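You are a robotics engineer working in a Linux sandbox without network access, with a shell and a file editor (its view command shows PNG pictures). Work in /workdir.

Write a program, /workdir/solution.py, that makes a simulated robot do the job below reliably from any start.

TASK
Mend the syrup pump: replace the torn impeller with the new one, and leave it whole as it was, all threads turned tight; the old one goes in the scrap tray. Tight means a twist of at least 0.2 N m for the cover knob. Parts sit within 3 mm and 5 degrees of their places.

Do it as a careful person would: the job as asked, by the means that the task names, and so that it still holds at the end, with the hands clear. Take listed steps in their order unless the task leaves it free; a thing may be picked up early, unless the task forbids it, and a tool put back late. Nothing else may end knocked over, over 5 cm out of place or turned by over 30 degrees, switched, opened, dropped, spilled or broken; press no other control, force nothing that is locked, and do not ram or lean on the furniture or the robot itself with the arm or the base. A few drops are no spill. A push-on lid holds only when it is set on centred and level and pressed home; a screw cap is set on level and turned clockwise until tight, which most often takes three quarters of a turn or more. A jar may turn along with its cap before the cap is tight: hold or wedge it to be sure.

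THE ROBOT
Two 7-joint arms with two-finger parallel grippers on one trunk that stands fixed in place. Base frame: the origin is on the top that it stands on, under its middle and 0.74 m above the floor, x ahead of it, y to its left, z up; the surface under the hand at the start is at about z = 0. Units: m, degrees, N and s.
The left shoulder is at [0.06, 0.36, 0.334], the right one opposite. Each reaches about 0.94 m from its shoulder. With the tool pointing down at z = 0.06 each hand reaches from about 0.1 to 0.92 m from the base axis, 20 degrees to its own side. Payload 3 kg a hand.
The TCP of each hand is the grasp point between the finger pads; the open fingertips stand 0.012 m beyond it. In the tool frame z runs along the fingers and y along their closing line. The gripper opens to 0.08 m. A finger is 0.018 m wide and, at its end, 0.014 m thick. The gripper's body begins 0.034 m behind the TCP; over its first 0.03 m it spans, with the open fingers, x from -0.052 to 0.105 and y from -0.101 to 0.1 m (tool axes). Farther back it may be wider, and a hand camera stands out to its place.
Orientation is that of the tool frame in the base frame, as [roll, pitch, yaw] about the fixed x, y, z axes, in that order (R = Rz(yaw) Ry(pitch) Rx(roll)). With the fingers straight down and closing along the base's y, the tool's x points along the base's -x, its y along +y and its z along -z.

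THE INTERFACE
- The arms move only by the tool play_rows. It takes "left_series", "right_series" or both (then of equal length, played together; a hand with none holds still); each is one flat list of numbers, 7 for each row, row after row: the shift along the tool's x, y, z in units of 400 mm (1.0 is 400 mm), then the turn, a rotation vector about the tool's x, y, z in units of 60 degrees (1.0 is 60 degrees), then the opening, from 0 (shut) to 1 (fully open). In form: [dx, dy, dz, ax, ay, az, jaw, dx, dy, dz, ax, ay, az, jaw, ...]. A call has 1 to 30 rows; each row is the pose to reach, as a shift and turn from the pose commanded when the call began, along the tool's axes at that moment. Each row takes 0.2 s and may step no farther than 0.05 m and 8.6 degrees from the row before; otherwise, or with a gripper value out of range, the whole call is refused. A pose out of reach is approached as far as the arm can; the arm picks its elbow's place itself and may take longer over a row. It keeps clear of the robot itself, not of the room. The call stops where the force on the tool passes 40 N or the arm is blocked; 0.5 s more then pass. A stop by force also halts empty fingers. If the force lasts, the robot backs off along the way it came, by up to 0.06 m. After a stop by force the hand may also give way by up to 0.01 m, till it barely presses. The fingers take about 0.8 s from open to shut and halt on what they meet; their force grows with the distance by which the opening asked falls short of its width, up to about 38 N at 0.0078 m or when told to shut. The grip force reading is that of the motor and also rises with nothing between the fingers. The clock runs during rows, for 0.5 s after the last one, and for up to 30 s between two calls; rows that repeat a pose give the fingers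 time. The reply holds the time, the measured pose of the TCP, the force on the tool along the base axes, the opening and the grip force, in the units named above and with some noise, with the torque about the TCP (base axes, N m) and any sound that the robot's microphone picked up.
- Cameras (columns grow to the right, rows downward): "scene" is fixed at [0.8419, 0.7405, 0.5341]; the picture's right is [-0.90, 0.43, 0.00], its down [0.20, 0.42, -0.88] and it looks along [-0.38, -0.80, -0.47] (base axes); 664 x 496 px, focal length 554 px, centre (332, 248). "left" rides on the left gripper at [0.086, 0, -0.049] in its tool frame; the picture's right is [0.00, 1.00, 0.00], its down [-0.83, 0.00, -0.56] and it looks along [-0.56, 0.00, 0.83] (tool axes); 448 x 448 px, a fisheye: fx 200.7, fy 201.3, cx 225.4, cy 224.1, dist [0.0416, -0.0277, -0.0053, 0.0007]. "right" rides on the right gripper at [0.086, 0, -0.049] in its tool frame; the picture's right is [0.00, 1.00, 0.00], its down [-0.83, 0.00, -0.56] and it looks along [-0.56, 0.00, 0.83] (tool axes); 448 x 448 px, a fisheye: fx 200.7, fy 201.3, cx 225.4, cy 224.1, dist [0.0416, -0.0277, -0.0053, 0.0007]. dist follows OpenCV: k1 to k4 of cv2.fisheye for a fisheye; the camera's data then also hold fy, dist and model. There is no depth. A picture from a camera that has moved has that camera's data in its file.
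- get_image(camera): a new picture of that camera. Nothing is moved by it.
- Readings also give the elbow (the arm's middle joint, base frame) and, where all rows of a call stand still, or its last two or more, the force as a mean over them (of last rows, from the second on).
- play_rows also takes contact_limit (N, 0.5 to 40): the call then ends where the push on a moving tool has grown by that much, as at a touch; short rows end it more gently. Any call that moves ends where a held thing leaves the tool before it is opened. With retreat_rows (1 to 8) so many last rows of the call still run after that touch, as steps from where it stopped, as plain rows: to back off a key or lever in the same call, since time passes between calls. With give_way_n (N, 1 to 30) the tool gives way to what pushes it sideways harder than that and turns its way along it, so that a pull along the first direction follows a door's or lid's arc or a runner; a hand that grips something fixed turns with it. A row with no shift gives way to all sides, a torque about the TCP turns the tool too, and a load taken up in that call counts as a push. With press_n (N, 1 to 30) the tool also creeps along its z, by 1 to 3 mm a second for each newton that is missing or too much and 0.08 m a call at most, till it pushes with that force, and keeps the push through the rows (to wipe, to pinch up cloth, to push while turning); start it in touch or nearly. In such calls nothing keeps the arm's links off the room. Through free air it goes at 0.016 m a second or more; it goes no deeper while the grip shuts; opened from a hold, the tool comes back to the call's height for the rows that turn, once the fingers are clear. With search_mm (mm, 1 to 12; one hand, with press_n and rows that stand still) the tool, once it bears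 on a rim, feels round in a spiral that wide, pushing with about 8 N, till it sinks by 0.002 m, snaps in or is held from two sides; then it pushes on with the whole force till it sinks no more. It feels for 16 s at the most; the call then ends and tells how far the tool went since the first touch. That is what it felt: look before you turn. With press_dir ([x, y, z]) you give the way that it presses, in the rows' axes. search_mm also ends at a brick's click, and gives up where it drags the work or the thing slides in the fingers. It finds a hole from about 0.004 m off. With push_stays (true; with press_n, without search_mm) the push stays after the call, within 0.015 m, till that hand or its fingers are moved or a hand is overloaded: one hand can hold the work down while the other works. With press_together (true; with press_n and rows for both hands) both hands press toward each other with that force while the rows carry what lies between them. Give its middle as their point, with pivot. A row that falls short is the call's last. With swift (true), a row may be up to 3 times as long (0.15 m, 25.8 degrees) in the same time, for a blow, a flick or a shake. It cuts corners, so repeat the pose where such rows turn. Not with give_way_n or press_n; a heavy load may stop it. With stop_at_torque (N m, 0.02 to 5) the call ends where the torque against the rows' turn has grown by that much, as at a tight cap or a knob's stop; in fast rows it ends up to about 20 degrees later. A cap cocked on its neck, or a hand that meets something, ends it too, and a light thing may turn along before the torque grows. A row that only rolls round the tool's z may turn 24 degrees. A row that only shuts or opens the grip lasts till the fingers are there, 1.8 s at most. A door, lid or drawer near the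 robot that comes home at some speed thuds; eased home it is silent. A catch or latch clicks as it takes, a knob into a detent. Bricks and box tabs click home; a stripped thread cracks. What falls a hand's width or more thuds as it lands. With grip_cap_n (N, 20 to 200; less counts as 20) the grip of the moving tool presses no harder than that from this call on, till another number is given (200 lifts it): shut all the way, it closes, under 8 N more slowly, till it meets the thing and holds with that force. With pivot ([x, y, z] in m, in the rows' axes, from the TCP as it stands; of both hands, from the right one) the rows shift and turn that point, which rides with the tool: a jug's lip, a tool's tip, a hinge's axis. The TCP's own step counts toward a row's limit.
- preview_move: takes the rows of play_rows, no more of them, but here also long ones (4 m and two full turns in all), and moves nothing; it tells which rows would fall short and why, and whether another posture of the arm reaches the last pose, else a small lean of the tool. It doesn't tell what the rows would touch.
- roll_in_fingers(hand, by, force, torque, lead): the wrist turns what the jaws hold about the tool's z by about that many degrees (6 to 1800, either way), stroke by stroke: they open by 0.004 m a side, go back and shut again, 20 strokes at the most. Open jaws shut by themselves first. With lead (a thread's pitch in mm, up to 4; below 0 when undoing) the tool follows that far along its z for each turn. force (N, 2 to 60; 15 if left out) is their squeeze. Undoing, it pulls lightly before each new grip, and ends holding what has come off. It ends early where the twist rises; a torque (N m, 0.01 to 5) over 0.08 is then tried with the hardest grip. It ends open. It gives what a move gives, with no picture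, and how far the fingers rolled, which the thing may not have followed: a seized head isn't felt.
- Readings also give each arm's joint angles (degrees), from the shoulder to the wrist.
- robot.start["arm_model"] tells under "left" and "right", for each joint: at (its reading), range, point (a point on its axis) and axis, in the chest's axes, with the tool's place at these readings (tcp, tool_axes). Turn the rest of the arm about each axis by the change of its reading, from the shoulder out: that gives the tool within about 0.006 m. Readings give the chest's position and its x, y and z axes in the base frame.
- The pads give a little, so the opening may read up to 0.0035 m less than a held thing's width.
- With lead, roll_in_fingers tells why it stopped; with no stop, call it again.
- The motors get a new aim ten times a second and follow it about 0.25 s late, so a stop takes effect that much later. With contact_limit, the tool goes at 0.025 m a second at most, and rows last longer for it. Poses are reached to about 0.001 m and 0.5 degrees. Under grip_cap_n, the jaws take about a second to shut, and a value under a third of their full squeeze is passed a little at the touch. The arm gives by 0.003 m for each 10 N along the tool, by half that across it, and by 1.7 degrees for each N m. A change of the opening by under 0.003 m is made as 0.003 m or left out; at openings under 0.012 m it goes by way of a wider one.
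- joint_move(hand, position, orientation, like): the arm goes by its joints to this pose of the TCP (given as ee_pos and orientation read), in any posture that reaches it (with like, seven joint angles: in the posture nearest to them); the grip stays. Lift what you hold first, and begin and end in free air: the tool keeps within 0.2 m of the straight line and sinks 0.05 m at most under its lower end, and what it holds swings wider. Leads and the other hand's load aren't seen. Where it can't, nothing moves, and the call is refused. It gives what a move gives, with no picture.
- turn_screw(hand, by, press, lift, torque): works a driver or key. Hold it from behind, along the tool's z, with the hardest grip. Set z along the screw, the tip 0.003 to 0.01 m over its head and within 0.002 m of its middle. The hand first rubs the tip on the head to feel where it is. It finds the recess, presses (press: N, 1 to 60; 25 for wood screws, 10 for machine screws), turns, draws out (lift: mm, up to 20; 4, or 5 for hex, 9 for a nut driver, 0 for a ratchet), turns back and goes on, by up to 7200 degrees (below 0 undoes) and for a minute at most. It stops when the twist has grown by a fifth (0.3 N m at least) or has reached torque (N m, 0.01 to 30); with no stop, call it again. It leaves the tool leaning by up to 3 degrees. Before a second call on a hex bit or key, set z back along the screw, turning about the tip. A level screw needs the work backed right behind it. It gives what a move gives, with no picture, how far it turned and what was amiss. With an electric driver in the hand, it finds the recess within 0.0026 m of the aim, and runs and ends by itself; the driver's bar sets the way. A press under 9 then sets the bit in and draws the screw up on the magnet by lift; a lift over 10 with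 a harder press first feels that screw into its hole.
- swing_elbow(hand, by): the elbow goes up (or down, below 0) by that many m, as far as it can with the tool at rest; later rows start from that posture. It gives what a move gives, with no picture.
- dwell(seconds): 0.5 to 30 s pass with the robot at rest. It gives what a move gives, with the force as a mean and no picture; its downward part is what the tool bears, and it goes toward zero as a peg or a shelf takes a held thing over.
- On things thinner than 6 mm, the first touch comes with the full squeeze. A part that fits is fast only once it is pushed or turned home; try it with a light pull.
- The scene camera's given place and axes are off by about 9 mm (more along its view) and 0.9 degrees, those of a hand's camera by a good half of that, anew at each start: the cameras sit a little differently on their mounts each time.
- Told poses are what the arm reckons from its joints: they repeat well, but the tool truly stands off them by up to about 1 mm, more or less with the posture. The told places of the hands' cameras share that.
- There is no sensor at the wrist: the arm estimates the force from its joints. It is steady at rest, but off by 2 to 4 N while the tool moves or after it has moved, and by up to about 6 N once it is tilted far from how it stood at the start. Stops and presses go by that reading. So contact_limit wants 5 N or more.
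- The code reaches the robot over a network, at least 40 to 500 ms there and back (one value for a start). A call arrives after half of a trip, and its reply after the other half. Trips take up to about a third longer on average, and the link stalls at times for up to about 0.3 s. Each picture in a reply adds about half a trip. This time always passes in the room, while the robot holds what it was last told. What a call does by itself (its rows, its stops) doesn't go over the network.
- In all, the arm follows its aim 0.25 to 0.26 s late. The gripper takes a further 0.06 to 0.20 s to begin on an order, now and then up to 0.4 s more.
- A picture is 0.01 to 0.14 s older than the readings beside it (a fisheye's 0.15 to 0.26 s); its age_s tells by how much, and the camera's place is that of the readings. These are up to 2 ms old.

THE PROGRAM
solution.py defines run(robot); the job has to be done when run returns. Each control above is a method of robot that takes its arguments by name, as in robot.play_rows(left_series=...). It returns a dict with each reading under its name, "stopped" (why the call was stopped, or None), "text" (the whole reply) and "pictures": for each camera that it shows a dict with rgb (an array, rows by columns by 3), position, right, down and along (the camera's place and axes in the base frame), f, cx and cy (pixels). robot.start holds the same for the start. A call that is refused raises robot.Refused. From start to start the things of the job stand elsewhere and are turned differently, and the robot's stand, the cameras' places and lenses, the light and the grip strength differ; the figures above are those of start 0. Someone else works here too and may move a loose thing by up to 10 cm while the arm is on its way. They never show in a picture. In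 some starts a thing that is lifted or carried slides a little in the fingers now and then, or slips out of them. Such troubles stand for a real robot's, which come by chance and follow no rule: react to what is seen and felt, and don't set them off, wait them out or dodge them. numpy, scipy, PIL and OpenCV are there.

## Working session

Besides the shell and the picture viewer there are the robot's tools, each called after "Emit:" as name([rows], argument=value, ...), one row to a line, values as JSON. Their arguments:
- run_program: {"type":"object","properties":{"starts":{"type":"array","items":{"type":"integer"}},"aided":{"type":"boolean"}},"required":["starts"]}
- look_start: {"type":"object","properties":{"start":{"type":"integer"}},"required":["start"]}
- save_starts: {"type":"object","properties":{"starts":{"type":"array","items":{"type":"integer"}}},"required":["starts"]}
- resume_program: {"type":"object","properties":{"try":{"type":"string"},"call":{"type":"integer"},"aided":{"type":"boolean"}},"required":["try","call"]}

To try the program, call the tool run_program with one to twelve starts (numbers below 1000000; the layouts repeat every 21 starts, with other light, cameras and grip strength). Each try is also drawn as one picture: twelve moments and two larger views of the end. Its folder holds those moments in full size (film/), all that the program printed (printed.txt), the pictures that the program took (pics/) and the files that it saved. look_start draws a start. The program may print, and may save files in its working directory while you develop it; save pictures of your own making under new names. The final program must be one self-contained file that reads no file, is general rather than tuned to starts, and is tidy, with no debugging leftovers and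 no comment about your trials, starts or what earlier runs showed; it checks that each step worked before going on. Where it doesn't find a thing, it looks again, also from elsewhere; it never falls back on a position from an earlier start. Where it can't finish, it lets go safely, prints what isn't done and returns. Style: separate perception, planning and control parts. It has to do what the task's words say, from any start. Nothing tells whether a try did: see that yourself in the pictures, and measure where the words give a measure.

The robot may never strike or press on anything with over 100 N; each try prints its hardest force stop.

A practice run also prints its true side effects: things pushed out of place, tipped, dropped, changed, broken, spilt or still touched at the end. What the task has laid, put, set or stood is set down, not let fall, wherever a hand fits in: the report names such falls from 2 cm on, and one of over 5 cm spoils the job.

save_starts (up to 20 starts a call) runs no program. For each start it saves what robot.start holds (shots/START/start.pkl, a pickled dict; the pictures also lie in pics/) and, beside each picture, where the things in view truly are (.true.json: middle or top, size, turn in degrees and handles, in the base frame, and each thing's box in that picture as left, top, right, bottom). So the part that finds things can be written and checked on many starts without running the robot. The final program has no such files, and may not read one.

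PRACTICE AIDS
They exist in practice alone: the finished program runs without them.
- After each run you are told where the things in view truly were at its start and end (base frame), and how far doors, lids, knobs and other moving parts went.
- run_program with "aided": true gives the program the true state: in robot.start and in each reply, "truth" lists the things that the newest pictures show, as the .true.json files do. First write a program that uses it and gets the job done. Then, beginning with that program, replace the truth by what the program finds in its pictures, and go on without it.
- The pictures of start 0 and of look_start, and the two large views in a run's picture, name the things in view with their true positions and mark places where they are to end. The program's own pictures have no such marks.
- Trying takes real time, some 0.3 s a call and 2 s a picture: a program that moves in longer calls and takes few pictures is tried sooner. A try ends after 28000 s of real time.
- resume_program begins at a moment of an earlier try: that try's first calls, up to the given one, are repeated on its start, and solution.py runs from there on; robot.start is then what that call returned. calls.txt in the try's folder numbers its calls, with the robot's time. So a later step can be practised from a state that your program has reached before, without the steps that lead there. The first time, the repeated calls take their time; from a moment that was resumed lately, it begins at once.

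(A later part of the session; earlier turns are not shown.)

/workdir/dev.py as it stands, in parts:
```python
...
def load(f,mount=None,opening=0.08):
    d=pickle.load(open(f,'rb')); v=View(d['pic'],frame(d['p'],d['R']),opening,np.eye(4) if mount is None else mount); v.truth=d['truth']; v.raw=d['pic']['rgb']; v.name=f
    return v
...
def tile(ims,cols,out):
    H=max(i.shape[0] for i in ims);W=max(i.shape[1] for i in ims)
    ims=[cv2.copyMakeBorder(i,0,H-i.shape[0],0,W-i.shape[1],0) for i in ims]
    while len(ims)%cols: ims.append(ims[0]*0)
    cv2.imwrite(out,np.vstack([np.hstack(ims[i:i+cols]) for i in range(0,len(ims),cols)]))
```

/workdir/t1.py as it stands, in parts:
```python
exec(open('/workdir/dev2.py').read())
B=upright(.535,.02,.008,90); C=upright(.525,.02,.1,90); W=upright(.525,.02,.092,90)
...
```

View /workdir/v/a.png

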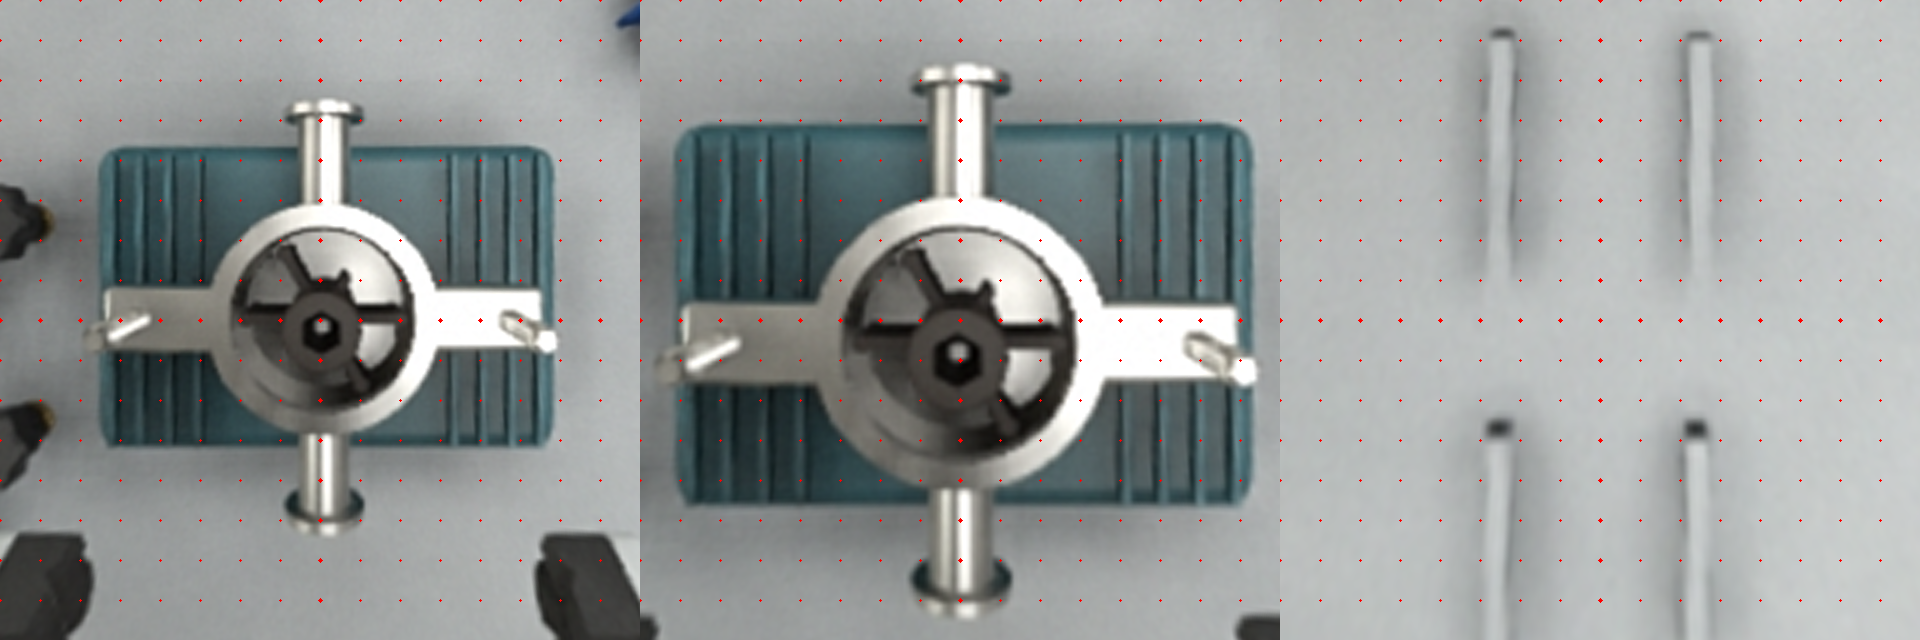

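```bash
cd /workdir && ls -la && ls src runs && nproc && free -g
```

```text
total 92
drwxr-xr-x  8 agent agent  4096 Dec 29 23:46 .
drwxr-xr-x 22 root  root   4096 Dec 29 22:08 ..
-rw-r--r--  1 agent agent  4074 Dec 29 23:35 base.py
-rw-r--r--  1 agent agent  1374 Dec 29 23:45 dev.py
-rw-r--r--  1 agent agent   694 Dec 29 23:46 dev2.py
-rw-r--r--  1 agent agent  1919 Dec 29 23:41 e1.py
-rw-r--r--  1 agent agent 19392 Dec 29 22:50 layouts.txt
-rw-r--r--  1 agent agent   196 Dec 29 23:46 m0r.pkl
-rw-r--r--  1 agent agent   849 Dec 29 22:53 mont.py
drwxr-xr-x  2 agent agent  4096 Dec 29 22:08 pics
drwxr-xr-x 18 agent agent  4096 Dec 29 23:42 runs
drwxr-xr-x 26 agent agent  4096 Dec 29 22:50 shots
-rw-r--r--  1 agent agent  5993 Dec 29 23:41 solution.py
drwxr-xr-x  2 agent agent  4096 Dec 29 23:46 src
drwxr-xr-x  3 agent agent  4096 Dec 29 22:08 start0
-rw-r--r--  1 agent agent  1274 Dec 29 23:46 t1.py
drwxr-xr-x  2 agent agent  4096 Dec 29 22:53 v
runs:
003_start0
004_start0
005_start0
006_start0
007_start0
008_start0
009_start0
010_start0
011_start1
011_start13
011_start14
011_start16
011_start2
011_start5
011_start6
011_start8

src:
a_geom.py
b_parts.py
c_view.py
d_fit.py
head.py
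2
               total        used        free      shared  buff/cache   available
Mem:               3           0           3           0           0           3
Swap:              0           0           0
```

```bash
cd /workdir && for f in src/*.py base.py dev.py dev2.py; do echo "=== $f"; cat $f; done
```

```text
=== src/a_geom.py
# ---------------------------------------------------------------------------
# Geometry
# ---------------------------------------------------------------------------

UP = np.array([0.0, 0.0, 1.0])


def frame(position=(0, 0, 0), rotation=None):
    """A 4 x 4 pose from a position and a rotation matrix."""
    pose = np.eye(4)
    pose[:3, 3] = position
    if rotation is not None:
        pose[:3, :3] = rotation
    return pose


def turn(axis, degrees):
    return Rotation.from_euler(axis, degrees, degrees=True).as_matrix()


def upright(x, y, z, yaw=0.0):
    return frame((x, y, z), turn("z", yaw))


def nudge(step):
    """A pose from a shift (m) and a rotation vector (degrees)."""
    return frame(step[:3], cv2.Rodrigues(np.radians(np.asarray(step[3:6], float)))[0])


def inverse(pose):
    return frame(-pose[:3, :3].T @ pose[:3, 3], pose[:3, :3].T)


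def apply(pose, points):
    return np.asarray(points, float) @ pose[:3, :3].T + pose[:3, 3]


def shifted(pose, shift):
    """The pose moved along the base's axes."""
    return frame(shift) @ pose


def raised(pose, height):
    return shifted(pose, (0, 0, height))


def unit(vectors):
    return vectors / np.maximum(np.linalg.norm(vectors, axis=-1, keepdims=True), 1e-12)


def wrap(angle, period=360.0):
    return (angle + period / 2) % period - period / 2


def heading(pose):
    return math.degrees(math.atan2(pose[1, 0], pose[0, 0]))


def lean(pose):
    """The angle between a pose's z axis and the vertical."""
    return math.degrees(math.acos(np.clip(pose[2, 2], -1, 1)))


def gap(a, b):
    """The level distance between two poses."""
    return float(np.linalg.norm(a[:2, 3] - b[:2, 3]))


def ring(radius, centre=(0, 0), sides=24, phase=0.0):
    angles = np.radians(phase) + np.arange(sides) * 2 * np.pi / sides
    return np.c_[np.cos(angles), np.sin(angles)] * radius + centre


def oblong(length, width, corner=0.0):
    """The outline of a rectangle with rounded corners."""
    corners = [(i * (length / 2 - corner), j * (width / 2 - corner)) for i in (-1, 1) for j in (-1, 1)]
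    return np.vstack([ring(corner, c, 16) for c in corners]) if corner else np.array(corners)


def loft(*layers):
    """The points of (outline, height) layers."""
    return np.vstack([np.c_[outline, np.full(len(outline), z)] for outline, z in layers])


def prism(outline, low, high):
    return loft((outline, low), (outline, high))


def block(xs, ys, zs):
    return np.array([(x, y, z) for x in xs for y in ys for z in zs], float)


class Solid:
    """The convex hull of some points. A mark has edges but hides nothing; a bulk only hides."""

    def __init__(self, points, colour, role="body"):
        self.hull = ConvexHull(points)
        self.corners = self.hull.points[self.hull.vertices]
        self.planes = np.unique(self.hull.equations.round(7), axis=0)
        self.colour, self.role = colour, role
        self.centre = self.corners.mean(0)
        self.radius = np.linalg.norm(self.corners - self.centre, axis=1).max()

    def edges(self, spacing):
        """Rows of point, direction, both faces' normals and the length that the point stands for."""
        hull, rows = self.hull, []
        for i, neighbours in enumerate(hull.neighbors):
            for j in neighbours[neighbours > i]:
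                first, second = hull.equations[i, :3], hull.equations[j, :3]
                if first @ second < 0.9999:
                    a, b = hull.points[np.intersect1d(hull.simplices[i], hull.simplices[j])]
                    length = np.linalg.norm(b - a)
                    count = max(1, round(length / spacing))
                    rows += [np.r_[a + (b - a) * (k + 0.5) / count, (b - a) / length, first, second, length / count]
                             for k in range(count)]
        return np.array(rows)

    def entry(self, origin, rays):
        """How far each unit ray runs before it enters."""
        result = np.full(len(rays), np.inf)
        offset = self.centre - origin
        near = offset @ offset - (rays @ offset) ** 2 < self.radius ** 2
        if near.any():
            slope = rays[near] @ self.planes[:, :3].T
            slope[slope == 0] = 1e-12
            run = -(self.planes[:, :3] @ origin + self.planes[:, 3]) / slope
            enter = np.where(slope < 0, run, -np.inf).max(1)
            leave = np.where(slope > 0, run, np.inf).min(1)
            result[near] = np.where((enter < leave) & (enter > 0), enter, np.inf)
        return result

    def distance(self, points):
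        """A lower bound of each point's distance; negative inside."""
        return (points @ self.planes[:, :3].T + self.planes[:, 3]).max(1)


class Shape:
    """A rigid thing made of convex solids, with sample points along its edges."""

    def __init__(self, solids, spacing=0.002):
        self.solids = solids
        self.bodies = [s for s in solids if s.role != "mark"]
        rows = []
        for solid in solids:
            if solid.role != "bulk":
                edges = solid.edges(spacing)
                rows.append(edges[edges[:, 2] > solid.centre[2]] if solid.role == "mark" else edges)
        rows = np.vstack(rows) if rows else np.zeros((0, 13))
        self.points, self.tangents, self.first, self.second = (rows[:, k:k + 3] for k in (0, 3, 6, 9))
        self.lengths = rows[:, 12]
        self.sharp = (self.first * self.second).sum(1) < 0.6
        self.corners = np.vstack([s.corners for s in self.bodies])

    def outline(self, eye):
        """Indices of the edge points that face an eye."""
        sight = eye - self.points
        first, second = (self.first * sight).sum(1) > 0, (self.second * sight).sum(1) > 0
        return np.flatnonzero((first != second) | (self.sharp & first))

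    def distance(self, points):
        return np.min([s.distance(points) for s in self.bodies], axis=0)
=== src/b_parts.py
GREY, TEAL, DARK, BLUE, RED = range(1, 6)
BOARD_TOP = 0.008
STUD_X = 0.046
FLANGE = np.vstack([ring(0.029, sides=48), ring(0.012, (STUD_X, 0)), ring(0.012, (-STUD_X, 0))])
def across(points): return points[:, [0, 2, 1]]
BOARD = Shape([Solid(prism(oblong(0.72, 0.33, 0.012), -0.008, 0), GREY)], 0.006)
PLATE = Shape([Solid(prism(FLANGE, 0, 0.008), GREY)]+[Solid(prism(ring(r,(x,0)), 0.0075, 0.008), GREY,'mark') for x,r in ((0,0.0105),(STUD_X,0.004),(-STUD_X,0.004))])
COVER = Shape([Solid(prism(FLANGE, 0, 0.008), GREY), Solid(prism(ring(0.016), 0.008, 0.026), GREY)])
=== src/c_view.py
class View:
    """One picture of a hand's fisheye camera."""

    def __init__(self, picture, tool, opening, mount):
        self.image = cv2.GaussianBlur(picture["rgb"].astype(np.float32), (0, 0), 0.6)
        self.told = frame(picture["position"], Rotation.from_matrix(
            np.c_[picture["right"], picture["down"], picture["along"]]).as_matrix())
        self.tool, self.opening, self.mount = tool, opening, mount
        self.focal = np.array([picture["f"], picture.get("fy", picture["f"])])
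        self.centre = np.array([picture["cx"], picture["cy"]]) + PIXEL_ORIGIN
        self.lens = np.r_[np.asarray(picture["dist"])[::-1], 1.0]
        self.maps = {}

    @property
    def camera(self):
        return self.told @ self.mount

    def pixels(self, points):
        """The pixels of points given in the camera's frame."""
        radius = np.maximum(np.hypot(points[..., 0], points[..., 1]), 1e-9)
        angle = np.minimum(np.arctan2(radius, points[..., 2]), 1.35)
        scale = angle * np.polyval(self.lens, angle ** 2) / radius
        return points[..., :2] * scale[..., None] * self.focal + self.centre

    def rays(self, pixels):
        """Unit rays through pixels, in the camera's frame."""
        flat = (np.asarray(pixels, float) - self.centre) / self.focal
        radius = np.maximum(np.linalg.norm(flat, axis=-1), 1e-9)
        angles = np.linspace(0, 1.35, 200)
        angle = np.interp(radius, angles * np.polyval(self.lens, angles ** 2), angles)
        return np.concatenate([flat * (np.sin(angle) / radius)[..., None], np.cos(angle)[..., None]], axis=-1)

    def project(self, points):
        return self.pixels(apply(inverse(self.camera), points))

    def inside(self, pixels, margin=8):
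        return np.linalg.norm(pixels - self.centre, axis=-1) < min(self.image.shape[:2]) / 2 - margin

    def clear(self, pixels):
        """Which pixels the gripper's own body leaves free."""
        rays = self.rays(pixels) @ (inverse(self.tool) @ self.told)[:3, :3].T
        return rays[:, 2] > -0.27 * rays[:, 0]
=== src/d_fit.py
def cast(bodies, rays):
    """The distance and colour of what each ray from the camera meets first."""
    depth, colour = np.full(len(rays), np.inf), np.zeros(len(rays), int)
    for shape, pose in bodies:
        eye, local = inverse(pose)[:3, 3], rays @ pose[:3, :3]
        for solid in shape.bodies:
            run = solid.entry(eye, local)
            nearer = run < depth
            depth[nearer], colour[nearer] = run[nearer], solid.colour
    return depth, colour


def sample(image, pixels):
    pixels = pixels.astype(np.float32)
    return cv2.remap(image, pixels[..., 0], pixels[..., 1], cv2.INTER_LINEAR, borderMode=cv2.BORDER_REPLICATE)


class Contour:
    """The edge points of one body that a view should show, and where the picture has them."""

    def __init__(self, view, bodies, index):
        shape, pose = bodies[index]
        chosen = shape.outline(inverse(pose)[:3, 3])
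        points = apply(pose, shape.points[chosen])
        pixels = view.pixels(points)
        along = view.pixels(points + shape.tangents[chosen] @ pose[:3, :3].T * 1e-4) - pixels
        span = np.linalg.norm(along, axis=1) * 1e4 * shape.lengths[chosen]
        reach = np.linalg.norm(points, axis=1)
        keep = view.inside(pixels) & view.clear(pixels)
        keep[keep] = cast(bodies, unit(points[keep]))[0] > reach[keep] - 0.0012
        self.view, self.bodies, self.index = view, bodies, index
        self.points, self.pixels = shape.points[chosen][keep], pixels[keep]
        self.normals = unit(along[keep])[:, ::-1] * (1, -1)
        self.weights = np.minimum(span[keep] / 3, 1.0)
        self.offsets, self.found = np.zeros(len(self.points)), np.zeros(len(self.points), bool)

    def profiles(self, image, steps):
        line = self.pixels[:, None] + self.normals[:, None] * steps[None, :, None]
        side = self.normals[:, None, ::-1] * (1, -1)
        return sum(sample(image, line + side * k) for k in (-1, 0, 1)) / 3

    def sides(self):
        return [cast(self.bodies, self.view.rays(self.pixels + self.normals * k))[1] for k in (-0.8, 0.8)]

    def select(self, keep):
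        for name in ("points", "pixels", "normals", "weights", "offsets", "found"):
            setattr(self, name, getattr(self, name)[keep])

    def search(self, reach, colour=None):
        """Looks across each edge for a step: of any kind, or into the given colour."""
        if colour and len(self.points):
            behind, ahead = self.sides()
            sign = (ahead == colour).astype(float) - (behind == colour)
            self.normals = self.normals * sign[:, None]
            self.select(sign != 0)
        if not len(self.points):
            return self
        steps = np.arange(-reach - 1, reach + 1.01, 0.5)
        if colour:
            values = self.profiles(self.view.likeness(colour), steps)
            strength, least = values[:, 2:] - values[:, :-2], 0.08
        else:
            values = self.profiles(self.view.image, steps)
            strength, least = np.linalg.norm(values[:, 2:] - values[:, :-2], axis=2), 4.0
        before, here, after = strength[:, :-2], strength[:, 1:-1], strength[:, 2:]
        peaks = (here >= before) & (here > after) & (here > least)
        score = np.where(peaks, np.sqrt(np.abs(here)) * np.exp(-(steps[2:-2] / reach) ** 2), 0)
        rows, best = np.arange(len(score)), score.argmax(1)
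        before, here, after = before[rows, best], here[rows, best], after[rows, best]
        self.found = score[rows, best] > 0
        fraction = 0.25 * (before - after) / np.minimum(before - 2 * here + after, -1e-6)
        self.offsets = np.where(self.found, steps[2:-2][best] + fraction, 0)
        return self

    def misses(self, pose):
        """How far each point lies from its edge in the picture, in pixels, with the body at that pose."""
        return ((self.view.pixels(apply(pose, self.points)) - self.pixels) * self.normals).sum(1) - self.offsets


def agreement(contours, within=0.9):
    """The share of the expected edges that the pictures show in place."""
    total = sum(c.weights.sum() for c in contours)
    return sum(c.weights[c.found & (np.abs(c.offsets) < within)].sum() for c in contours) / max(total, 8.0)


def align(arrange, spread, stages, guess=None):
    """Fits parameters so that the edges of shapes fall on those of the pictures.

    arrange(parameters) gives, for each view, (view, fitted bodies, hiding bodies) with poses in the
    camera's frame. spread is each parameter's prior deviation, stages are (reach in pixels, colours).
    """
    spread = np.asarray(spread, float)
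    state = np.zeros(len(spread)) if guess is None else np.asarray(guess) / spread

    def look(reach, colours):
        return [(v, Contour(view, fitted + hiding, i).search(reach, colour))
                for v, (view, fitted, hiding) in enumerate(arrange(state * spread))
                for i in range(len(fitted)) for colour in colours]

    def misses(contours, at):
        views = arrange(at * spread)
        return np.concatenate([c.misses(views[v][1][c.index][1]) for v, c in contours])

    for reach, colours in stages:
        contours = look(reach, colours)
        weights = np.concatenate([c.weights * c.found for _, c in contours])
        base = misses(contours, state)
        slope = np.stack([misses(contours, state + 0.01 * e) - base for e in np.eye(len(state))], 1) / 0.01
        step = np.zeros(len(state))
        for scale in np.geomspace(reach * 0.7, max(0.35, reach * 0.15), 5):
            trust = weights / (1 + ((base + slope @ step) / scale) ** 2) ** 2 / (2.5 * scale) ** 2
            step = np.linalg.solve(slope.T @ (slope * trust[:, None]) + np.eye(len(state)),
                                   -slope.T @ (trust * base) - state)
        state = state + step
    return state * spread, [c for _, c in look(2, (None,))]
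=== src/head.py
import math

import cv2
import numpy as np
from scipy.spatial import ConvexHull
from scipy.spatial.transform import Rotation

=== base.py
import math, pickle, time
import numpy as np
import cv2
from scipy.spatial.transform import Rotation as Rot

def rpy(o): return Rot.from_euler('xyz', o, degrees=True).as_matrix()
def down(yaw=0.0, tilt=0.0):
    """tool pointing down; yaw about base z; tilt about tool y"""
    return Rot.from_euler('z', yaw, degrees=True).as_matrix() @ np.diag([-1.0,1,-1]) @ Rot.from_euler('y', tilt, degrees=True).as_matrix()

class Arm:
    def __init__(s, robot, hand):
        s.robot=robot; s.hand=hand; s.take(robot.start); s.sync(); s.jaw=min(1.0,s.width/0.08); s.n=0
    def take(s, r):
        s.last=r
        h=s.hand
        if h+'_ee_pos' in r:
            s.p=np.array(r[h+'_ee_pos'],float); s.R=rpy(r[h+'_orientation'])
            s.f=np.array(r[h+'_wrist_force']); s.width=r[h+'_gripper_width']
        return r
    def sync(s): s.cp=s.p.copy(); s.cR=s.R.copy()
    def log(s, tag):
        r=s.last; h=s.hand
        print(tag,'t',r['time'],r[h+'_ee_pos'],r[h+'_orientation'],'F',r[h+'_wrist_force'],'T',r[h+'_ft_torque'],'w',r[h+'_gripper_width'],r[h+'_grip_force'],'stop',r['stopped'])
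    def move(s, p=None, R=None, jaw=None, step=0.03, astep=8.0, hold=0, **kw):
        p=s.cp if p is None else np.array(p,float); R=s.cR if R is None else R
        if jaw is not None: s.jaw=jaw
        p0,R0=s.cp.copy(),s.cR.copy()
        rv=Rot.from_matrix(R0.T@R).as_rotvec()
        n=max(1,int(math.ceil(max(np.linalg.norm(p-p0)/step, np.degrees(np.linalg.norm(rv))/astep))))
        poses=[(p0+(p-p0)*k/n, R0@Rot.from_rotvec(rv*k/n).as_matrix()) for k in range(1,n+1)]
        poses+= [poses[-1]]*hold
        for i in range(0,len(poses),30):
            rows=[]
            for q,Q in poses[i:i+30]:
                rows+=list(s.cR.T@(q-s.cp)/0.4)+list(np.degrees(Rot.from_matrix(s.cR.T@Q).as_rotvec())/60)+[s.jaw]
            r=s.take(s.robot.play_rows(**{s.hand+'_series':[float(x) for x in rows]},**kw))
            if 'out of reach' in r['text']: print('SHORT',r['text'].split('out of reach')[1][:200]); raise SystemExit
            if r['stopped'] or 'press_n' in kw or 'give_way_n' in kw:
                s.sync(); break
            s.cp,s.cR=poses[i:i+30][-1]
        return r
    def shot(s,name,cam=None):
        r=s.robot.get_image(camera=cam or s.hand)
        pickle.dump({'pic':r['pictures'][cam or s.hand],'p':s.p,'R':s.R,'truth':r.get('truth')},open(name+'.pkl','wb'))
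        return r
    def call(s,name,**kw):
        r=s.take(getattr(s.robot,name)(hand=s.hand,**kw)); s.sync(); s.jaw=min(1,s.width/0.08); return r
def extra(r):
    return ' | '.join(l for l in r['text'].split('\n') if not l.startswith(('left_','right_','chest','time')))
def truth(robot,names=('knob','cover','plate','impeller'),cam='scene'):
    r=robot.get_image(camera=cam)
    T=r.get('truth') or []
    if isinstance(T,dict): T=T['things']
    for t in T:
        if any(n in t['name'] for n in names) and 'board' not in t['name'] and 'leaflet' not in t['name']: print('    ',t['name'],t.get('centre'),t.get('size'),t.get('yaw'),t.get('tilt'),t.get('foot_top_z'),{k:v for k,v in t.items() if k not in('name','centre','size','yaw','tilt','foot_top_z','box')})
    return T
def rows(a, poses, **kw):
    """poses: list of (p,R,jaw)"""
    out=[]; prev=np.zeros(3)
    for q,Q,j in poses:
        rv=Rot.from_matrix(a.cR.T@Q).as_rotvec()
        n=np.linalg.norm(rv)
        if n>1e-6:
            c=[rv+k*2*np.pi*rv/n for k in(-1,0,1)]
        else:
            m=np.linalg.norm(prev); c=[rv]+([prev/m*2*np.pi] if m>1 else [])
        rv=min(c,key=lambda v:np.linalg.norm(v-prev)); prev=rv
        out+=list(a.cR.T@(np.array(q)-a.cp)/0.4)+list(np.degrees(rv)/60)+[j]
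    r=a.take(a.robot.play_rows(**{a.hand+'_series':[float(x) for x in out]},**kw))
    a.jaw=poses[-1][2]
    if r['stopped'] or 'press_n' in kw or 'give_way_n' in kw: a.sync()
    else: a.cp,a.cR=np.array(poses[-1][0],float),poses[-1][1]
    return r
def spin(p0,y0,y1,dz,jaw,step=23.5):
    n=int(math.ceil(abs(y1-y0)/step))
    return [(np.array(p0)+[0,0,dz*k/n],down(y0+(y1-y0)*k/n),jaw) for k in range(1,n+1)]
=== dev.py
import pickle,glob,os,sys,time
import numpy as np,cv2
PIXEL_ORIGIN=-0.5
for f in ['head','a_geom','c_view']: exec(open(f'/workdir/src/{f}.py').read())
def load(f,mount=None,opening=0.08):
    d=pickle.load(open(f,'rb')); v=View(d['pic'],frame(d['p'],d['R']),opening,np.eye(4) if mount is None else mount); v.truth=d['truth']; v.raw=d['pic']['rgb']; v.name=f
    return v
def ortho(v,c,z,half,res=0.00025,axes=None):
    n=int(2*half/res); g=(np.arange(n)+.5)*res-half
    U,V=np.meshgrid(g,g)
    if axes is None: pts=np.stack([c[0]+V,c[1]+U,np.full_like(U,z)],-1)
    else: pts=np.array([c[0],c[1],z])+U[...,None]*axes[0]+V[...,None]*axes[1]
    px=v.project(pts).astype(np.float32)
    im=cv2.remap(v.raw[:,:,::-1].copy(),px[...,0],px[...,1],cv2.INTER_CUBIC)
    for k in np.arange(-0.2,0.2001,0.01):
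        i=int(round((k+half)/res-.5))
        if 0<=i<n:
            for j in np.arange(-0.2,0.2001,0.01):
                m=int(round((j+half)/res-.5))
                if 0<=m<n: cv2.circle(im,(i,m),2 if abs(k)<1e-6 or abs(j)<1e-6 else 1,(0,0,255),-1)
    return im
def tile(ims,cols,out):
    H=max(i.shape[0] for i in ims);W=max(i.shape[1] for i in ims)
    ims=[cv2.copyMakeBorder(i,0,H-i.shape[0],0,W-i.shape[1],0) for i in ims]
    while len(ims)%cols: ims.append(ims[0]*0)
    cv2.imwrite(out,np.vstack([np.hstack(ims[i:i+cols]) for i in range(0,len(ims),cols)]))
=== dev2.py
exec(open('/workdir/dev.py').read())
for f in ['b_parts','d_fit']: exec(open(f'/workdir/src/{f}.py').read())
np.set_printoptions(precision=2,suppress=True,linewidth=170)
def draw(view,contours,crop=None,S=3):
    x0,y0,x1,y1=crop or (0,0,448,448)
    im=cv2.resize(view.raw[y0:y1,x0:x1,::-1].copy(),None,fx=S,fy=S,interpolation=cv2.INTER_CUBIC)
    for c in contours:
        if c.view is not view: continue
        for p,f,o in zip(c.pixels,c.found,c.offsets):
            q=((p-(x0,y0)+.5)*S-.5)
            cv2.circle(im,(int(q[0]*16),int(q[1]*16)),16,(0,255,0) if f and abs(o)<.9 else (0,0,255),-1,cv2.LINE_AA,4)
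    cv2.putText(im,view.name[5:-4],(4,14),0,0.5,(0,255,255),1)
    return im
```

```bash
cd /workdir && cat e1.py t1.py && cat > t2.py <<'E'
exec(open('/workdir/dev2.py').read())
ims=[]
for s in (1,8):
    for n in ('r0','r1','r2','r3','r4'):
        v=load(f'runs/011_start{s}/{n}.pkl'); im=v.raw[:,:,::-1].copy(); cv2.putText(im,f'{s}{n}',(4,14),0,0.5,(0,255,255),1); ims.append(im)
    for n in ('l0','l2','n0'):
        v=load(f'runs/011_start{s}/{n}.pkl'); im=v.raw[:,:,::-1].copy(); cv2.putText(im,f'{s}{n}',(4,14),0,0.5,(0,255,255),1); ims.append(im)
tile(ims,4,'v/a.png')
E
python3 t2.py
```

```text
def T_(robot,cam='scene'):
    r=robot.get_image(camera=cam); return {t['name']:t for t in r['truth'] if 'centre' in t}
def show(r,name):
    for t in r.get('truth') or []:
        if t['name']==name: print('      ',t['centre'],t['yaw'],t['tilt'])
def run(robot):
    b=Arm(robot,'right'); a=Arm(robot,'left')
    T={t['name']:t for t in robot.start['truth'] if 'centre' in t}
    P=np.array(T['wear plate']['centre'])*[1,1,0]
    a.move([0.45,0.38,0.36])
    b.move([0.58,-0.02,0.30],down(0,15),hold=1); b.shot('r0')
    b.move(P+[0.02,0,0.18],down(0,20),hold=1); b.shot('r1')
    b.move(P+[0,0,0.17],down(90),jaw=0.55,hold=1); b.log('m'); b.shot('r2')
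    b.move(hold=3); b.log('hold'); b.sync(); b.move(P+[0,0,0.17],down(90)); b.log('corr');  b.sync(); b.move(P+[0,0,0.17],down(90)); b.log('corr')
    b.move(P+[0,0,0.17],down(180),hold=1); b.shot('r3')
    b.move(P+[0,-0.2,0.13],down(90,15),jaw=0.3,hold=1); b.shot('r4')
    b.move([0.5,-0.36,0.28],down(60))
    a.move(P+[0.03,0.15,0.28],down(0,15),hold=1); a.shot('l0')
    a.move(P+[0.02,0,0.18],down(0,20),hold=1); a.shot('l1')
    a.move(P+[0,0,0.17],down(-90),jaw=0.55,hold=1); a.shot('l2')
    a.move(P+[0,0,0.17],down(-180),hold=1); r=a.shot('l3')
    a.move(P+[0,0.1,0.19],down(-90,15),hold=1); r=a.shot('l4')
    for it in range(3):
        N=np.array([t for t in r['truth'] if t['name']=='new impeller'][0]['centre'])*[1,1,0]
        a.move(N+[0,0,0.17],down(-90)); a.move(N+[0,0,0.08],hold=1); r=a.shot('n%d'%it); show(r,'new impeller')
        N2=np.array([t for t in r['truth'] if t['name']=='new impeller'][0]['centre'])*[1,1,0]
        if np.linalg.norm(N2-N)<0.003: break
    a.move(N+[0,0,0.040],step=0.01,hold=1); a.move(jaw=0); a.log('shut')
    for k,q in enumerate([N+[0,0,0.08],N+[0,0,0.19],P+[0,0,0.19],P+[0,0.15,0.19],P+[0,0.15,0.06]]):
        r=a.move(q); a.log('carry'); print('   ',extra(r)); r=a.shot('c%d'%k); show(r,'new impeller')
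exec(open('/workdir/dev2.py').read())
B=upright(.535,.02,.008,90); C=upright(.525,.02,.1,90); W=upright(.525,.02,.092,90)
sets=[('003_start0/a%d'%k,[(BOARD,B),(COVER,C)]) for k in (0,1,2,3,4)]+[('006_start0/d%d'%k,[(BOARD,B),(COVER,C)]) for k in (0,1)]+[('006_start0/e%d'%k,[(BOARD,B),(PLATE,W)]) for k in (0,1,2)]+[('006_start0/e8',[(PLATE,upright(.53,-.18,.015,90)),(COVER,upright(.625,-.18,.015,90))])]
views=[load('runs/'+n+'.pkl') for n,_ in sets]
def arrange(x):
    return [(v,[(s,inverse(shifted(v.told,x[6+3*k:9+3*k])@nudge(x))@T) for s,T in b],[]) for k,(v,(_,b)) in enumerate(zip(views,sets))]
x,cs=align(arrange,[.005]*3+[.6]*3+[.0007]*3*len(views),[(r,(None,)) for r in (4,3,2,2,2)],np.r_[pickle.load(open('m0r.pkl','rb'))[:6],np.zeros(3*len(views))])
print(x[:3]*1000,x[3:6],agreement(cs))
for k,v in enumerate(views): print(v.name[-6:-4],x[6+3*k:9+3*k]*1000,(apply(v.tool,[.086,0,-.049])-v.told[:3,3])*1000,agreement([c for c in cs if c.view is v]))
pickle.dump(x[:6],open('m0r.pkl','wb'))
M=nudge(x)
f2=load('runs/006_start0/f2.pkl',M); f1=load('runs/006_start0/f1.pkl',M); f0=load('runs/006_start0/f0.pkl',M); a6=load('runs/003_start0/a5.pkl',M)
tile([ortho(f2,(.525,.02),.092,.08),ortho(f2,(.525,.02),.056,.08),ortho(a6,(.575,-.18),.015,.08)],3,'v/a.png')
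```

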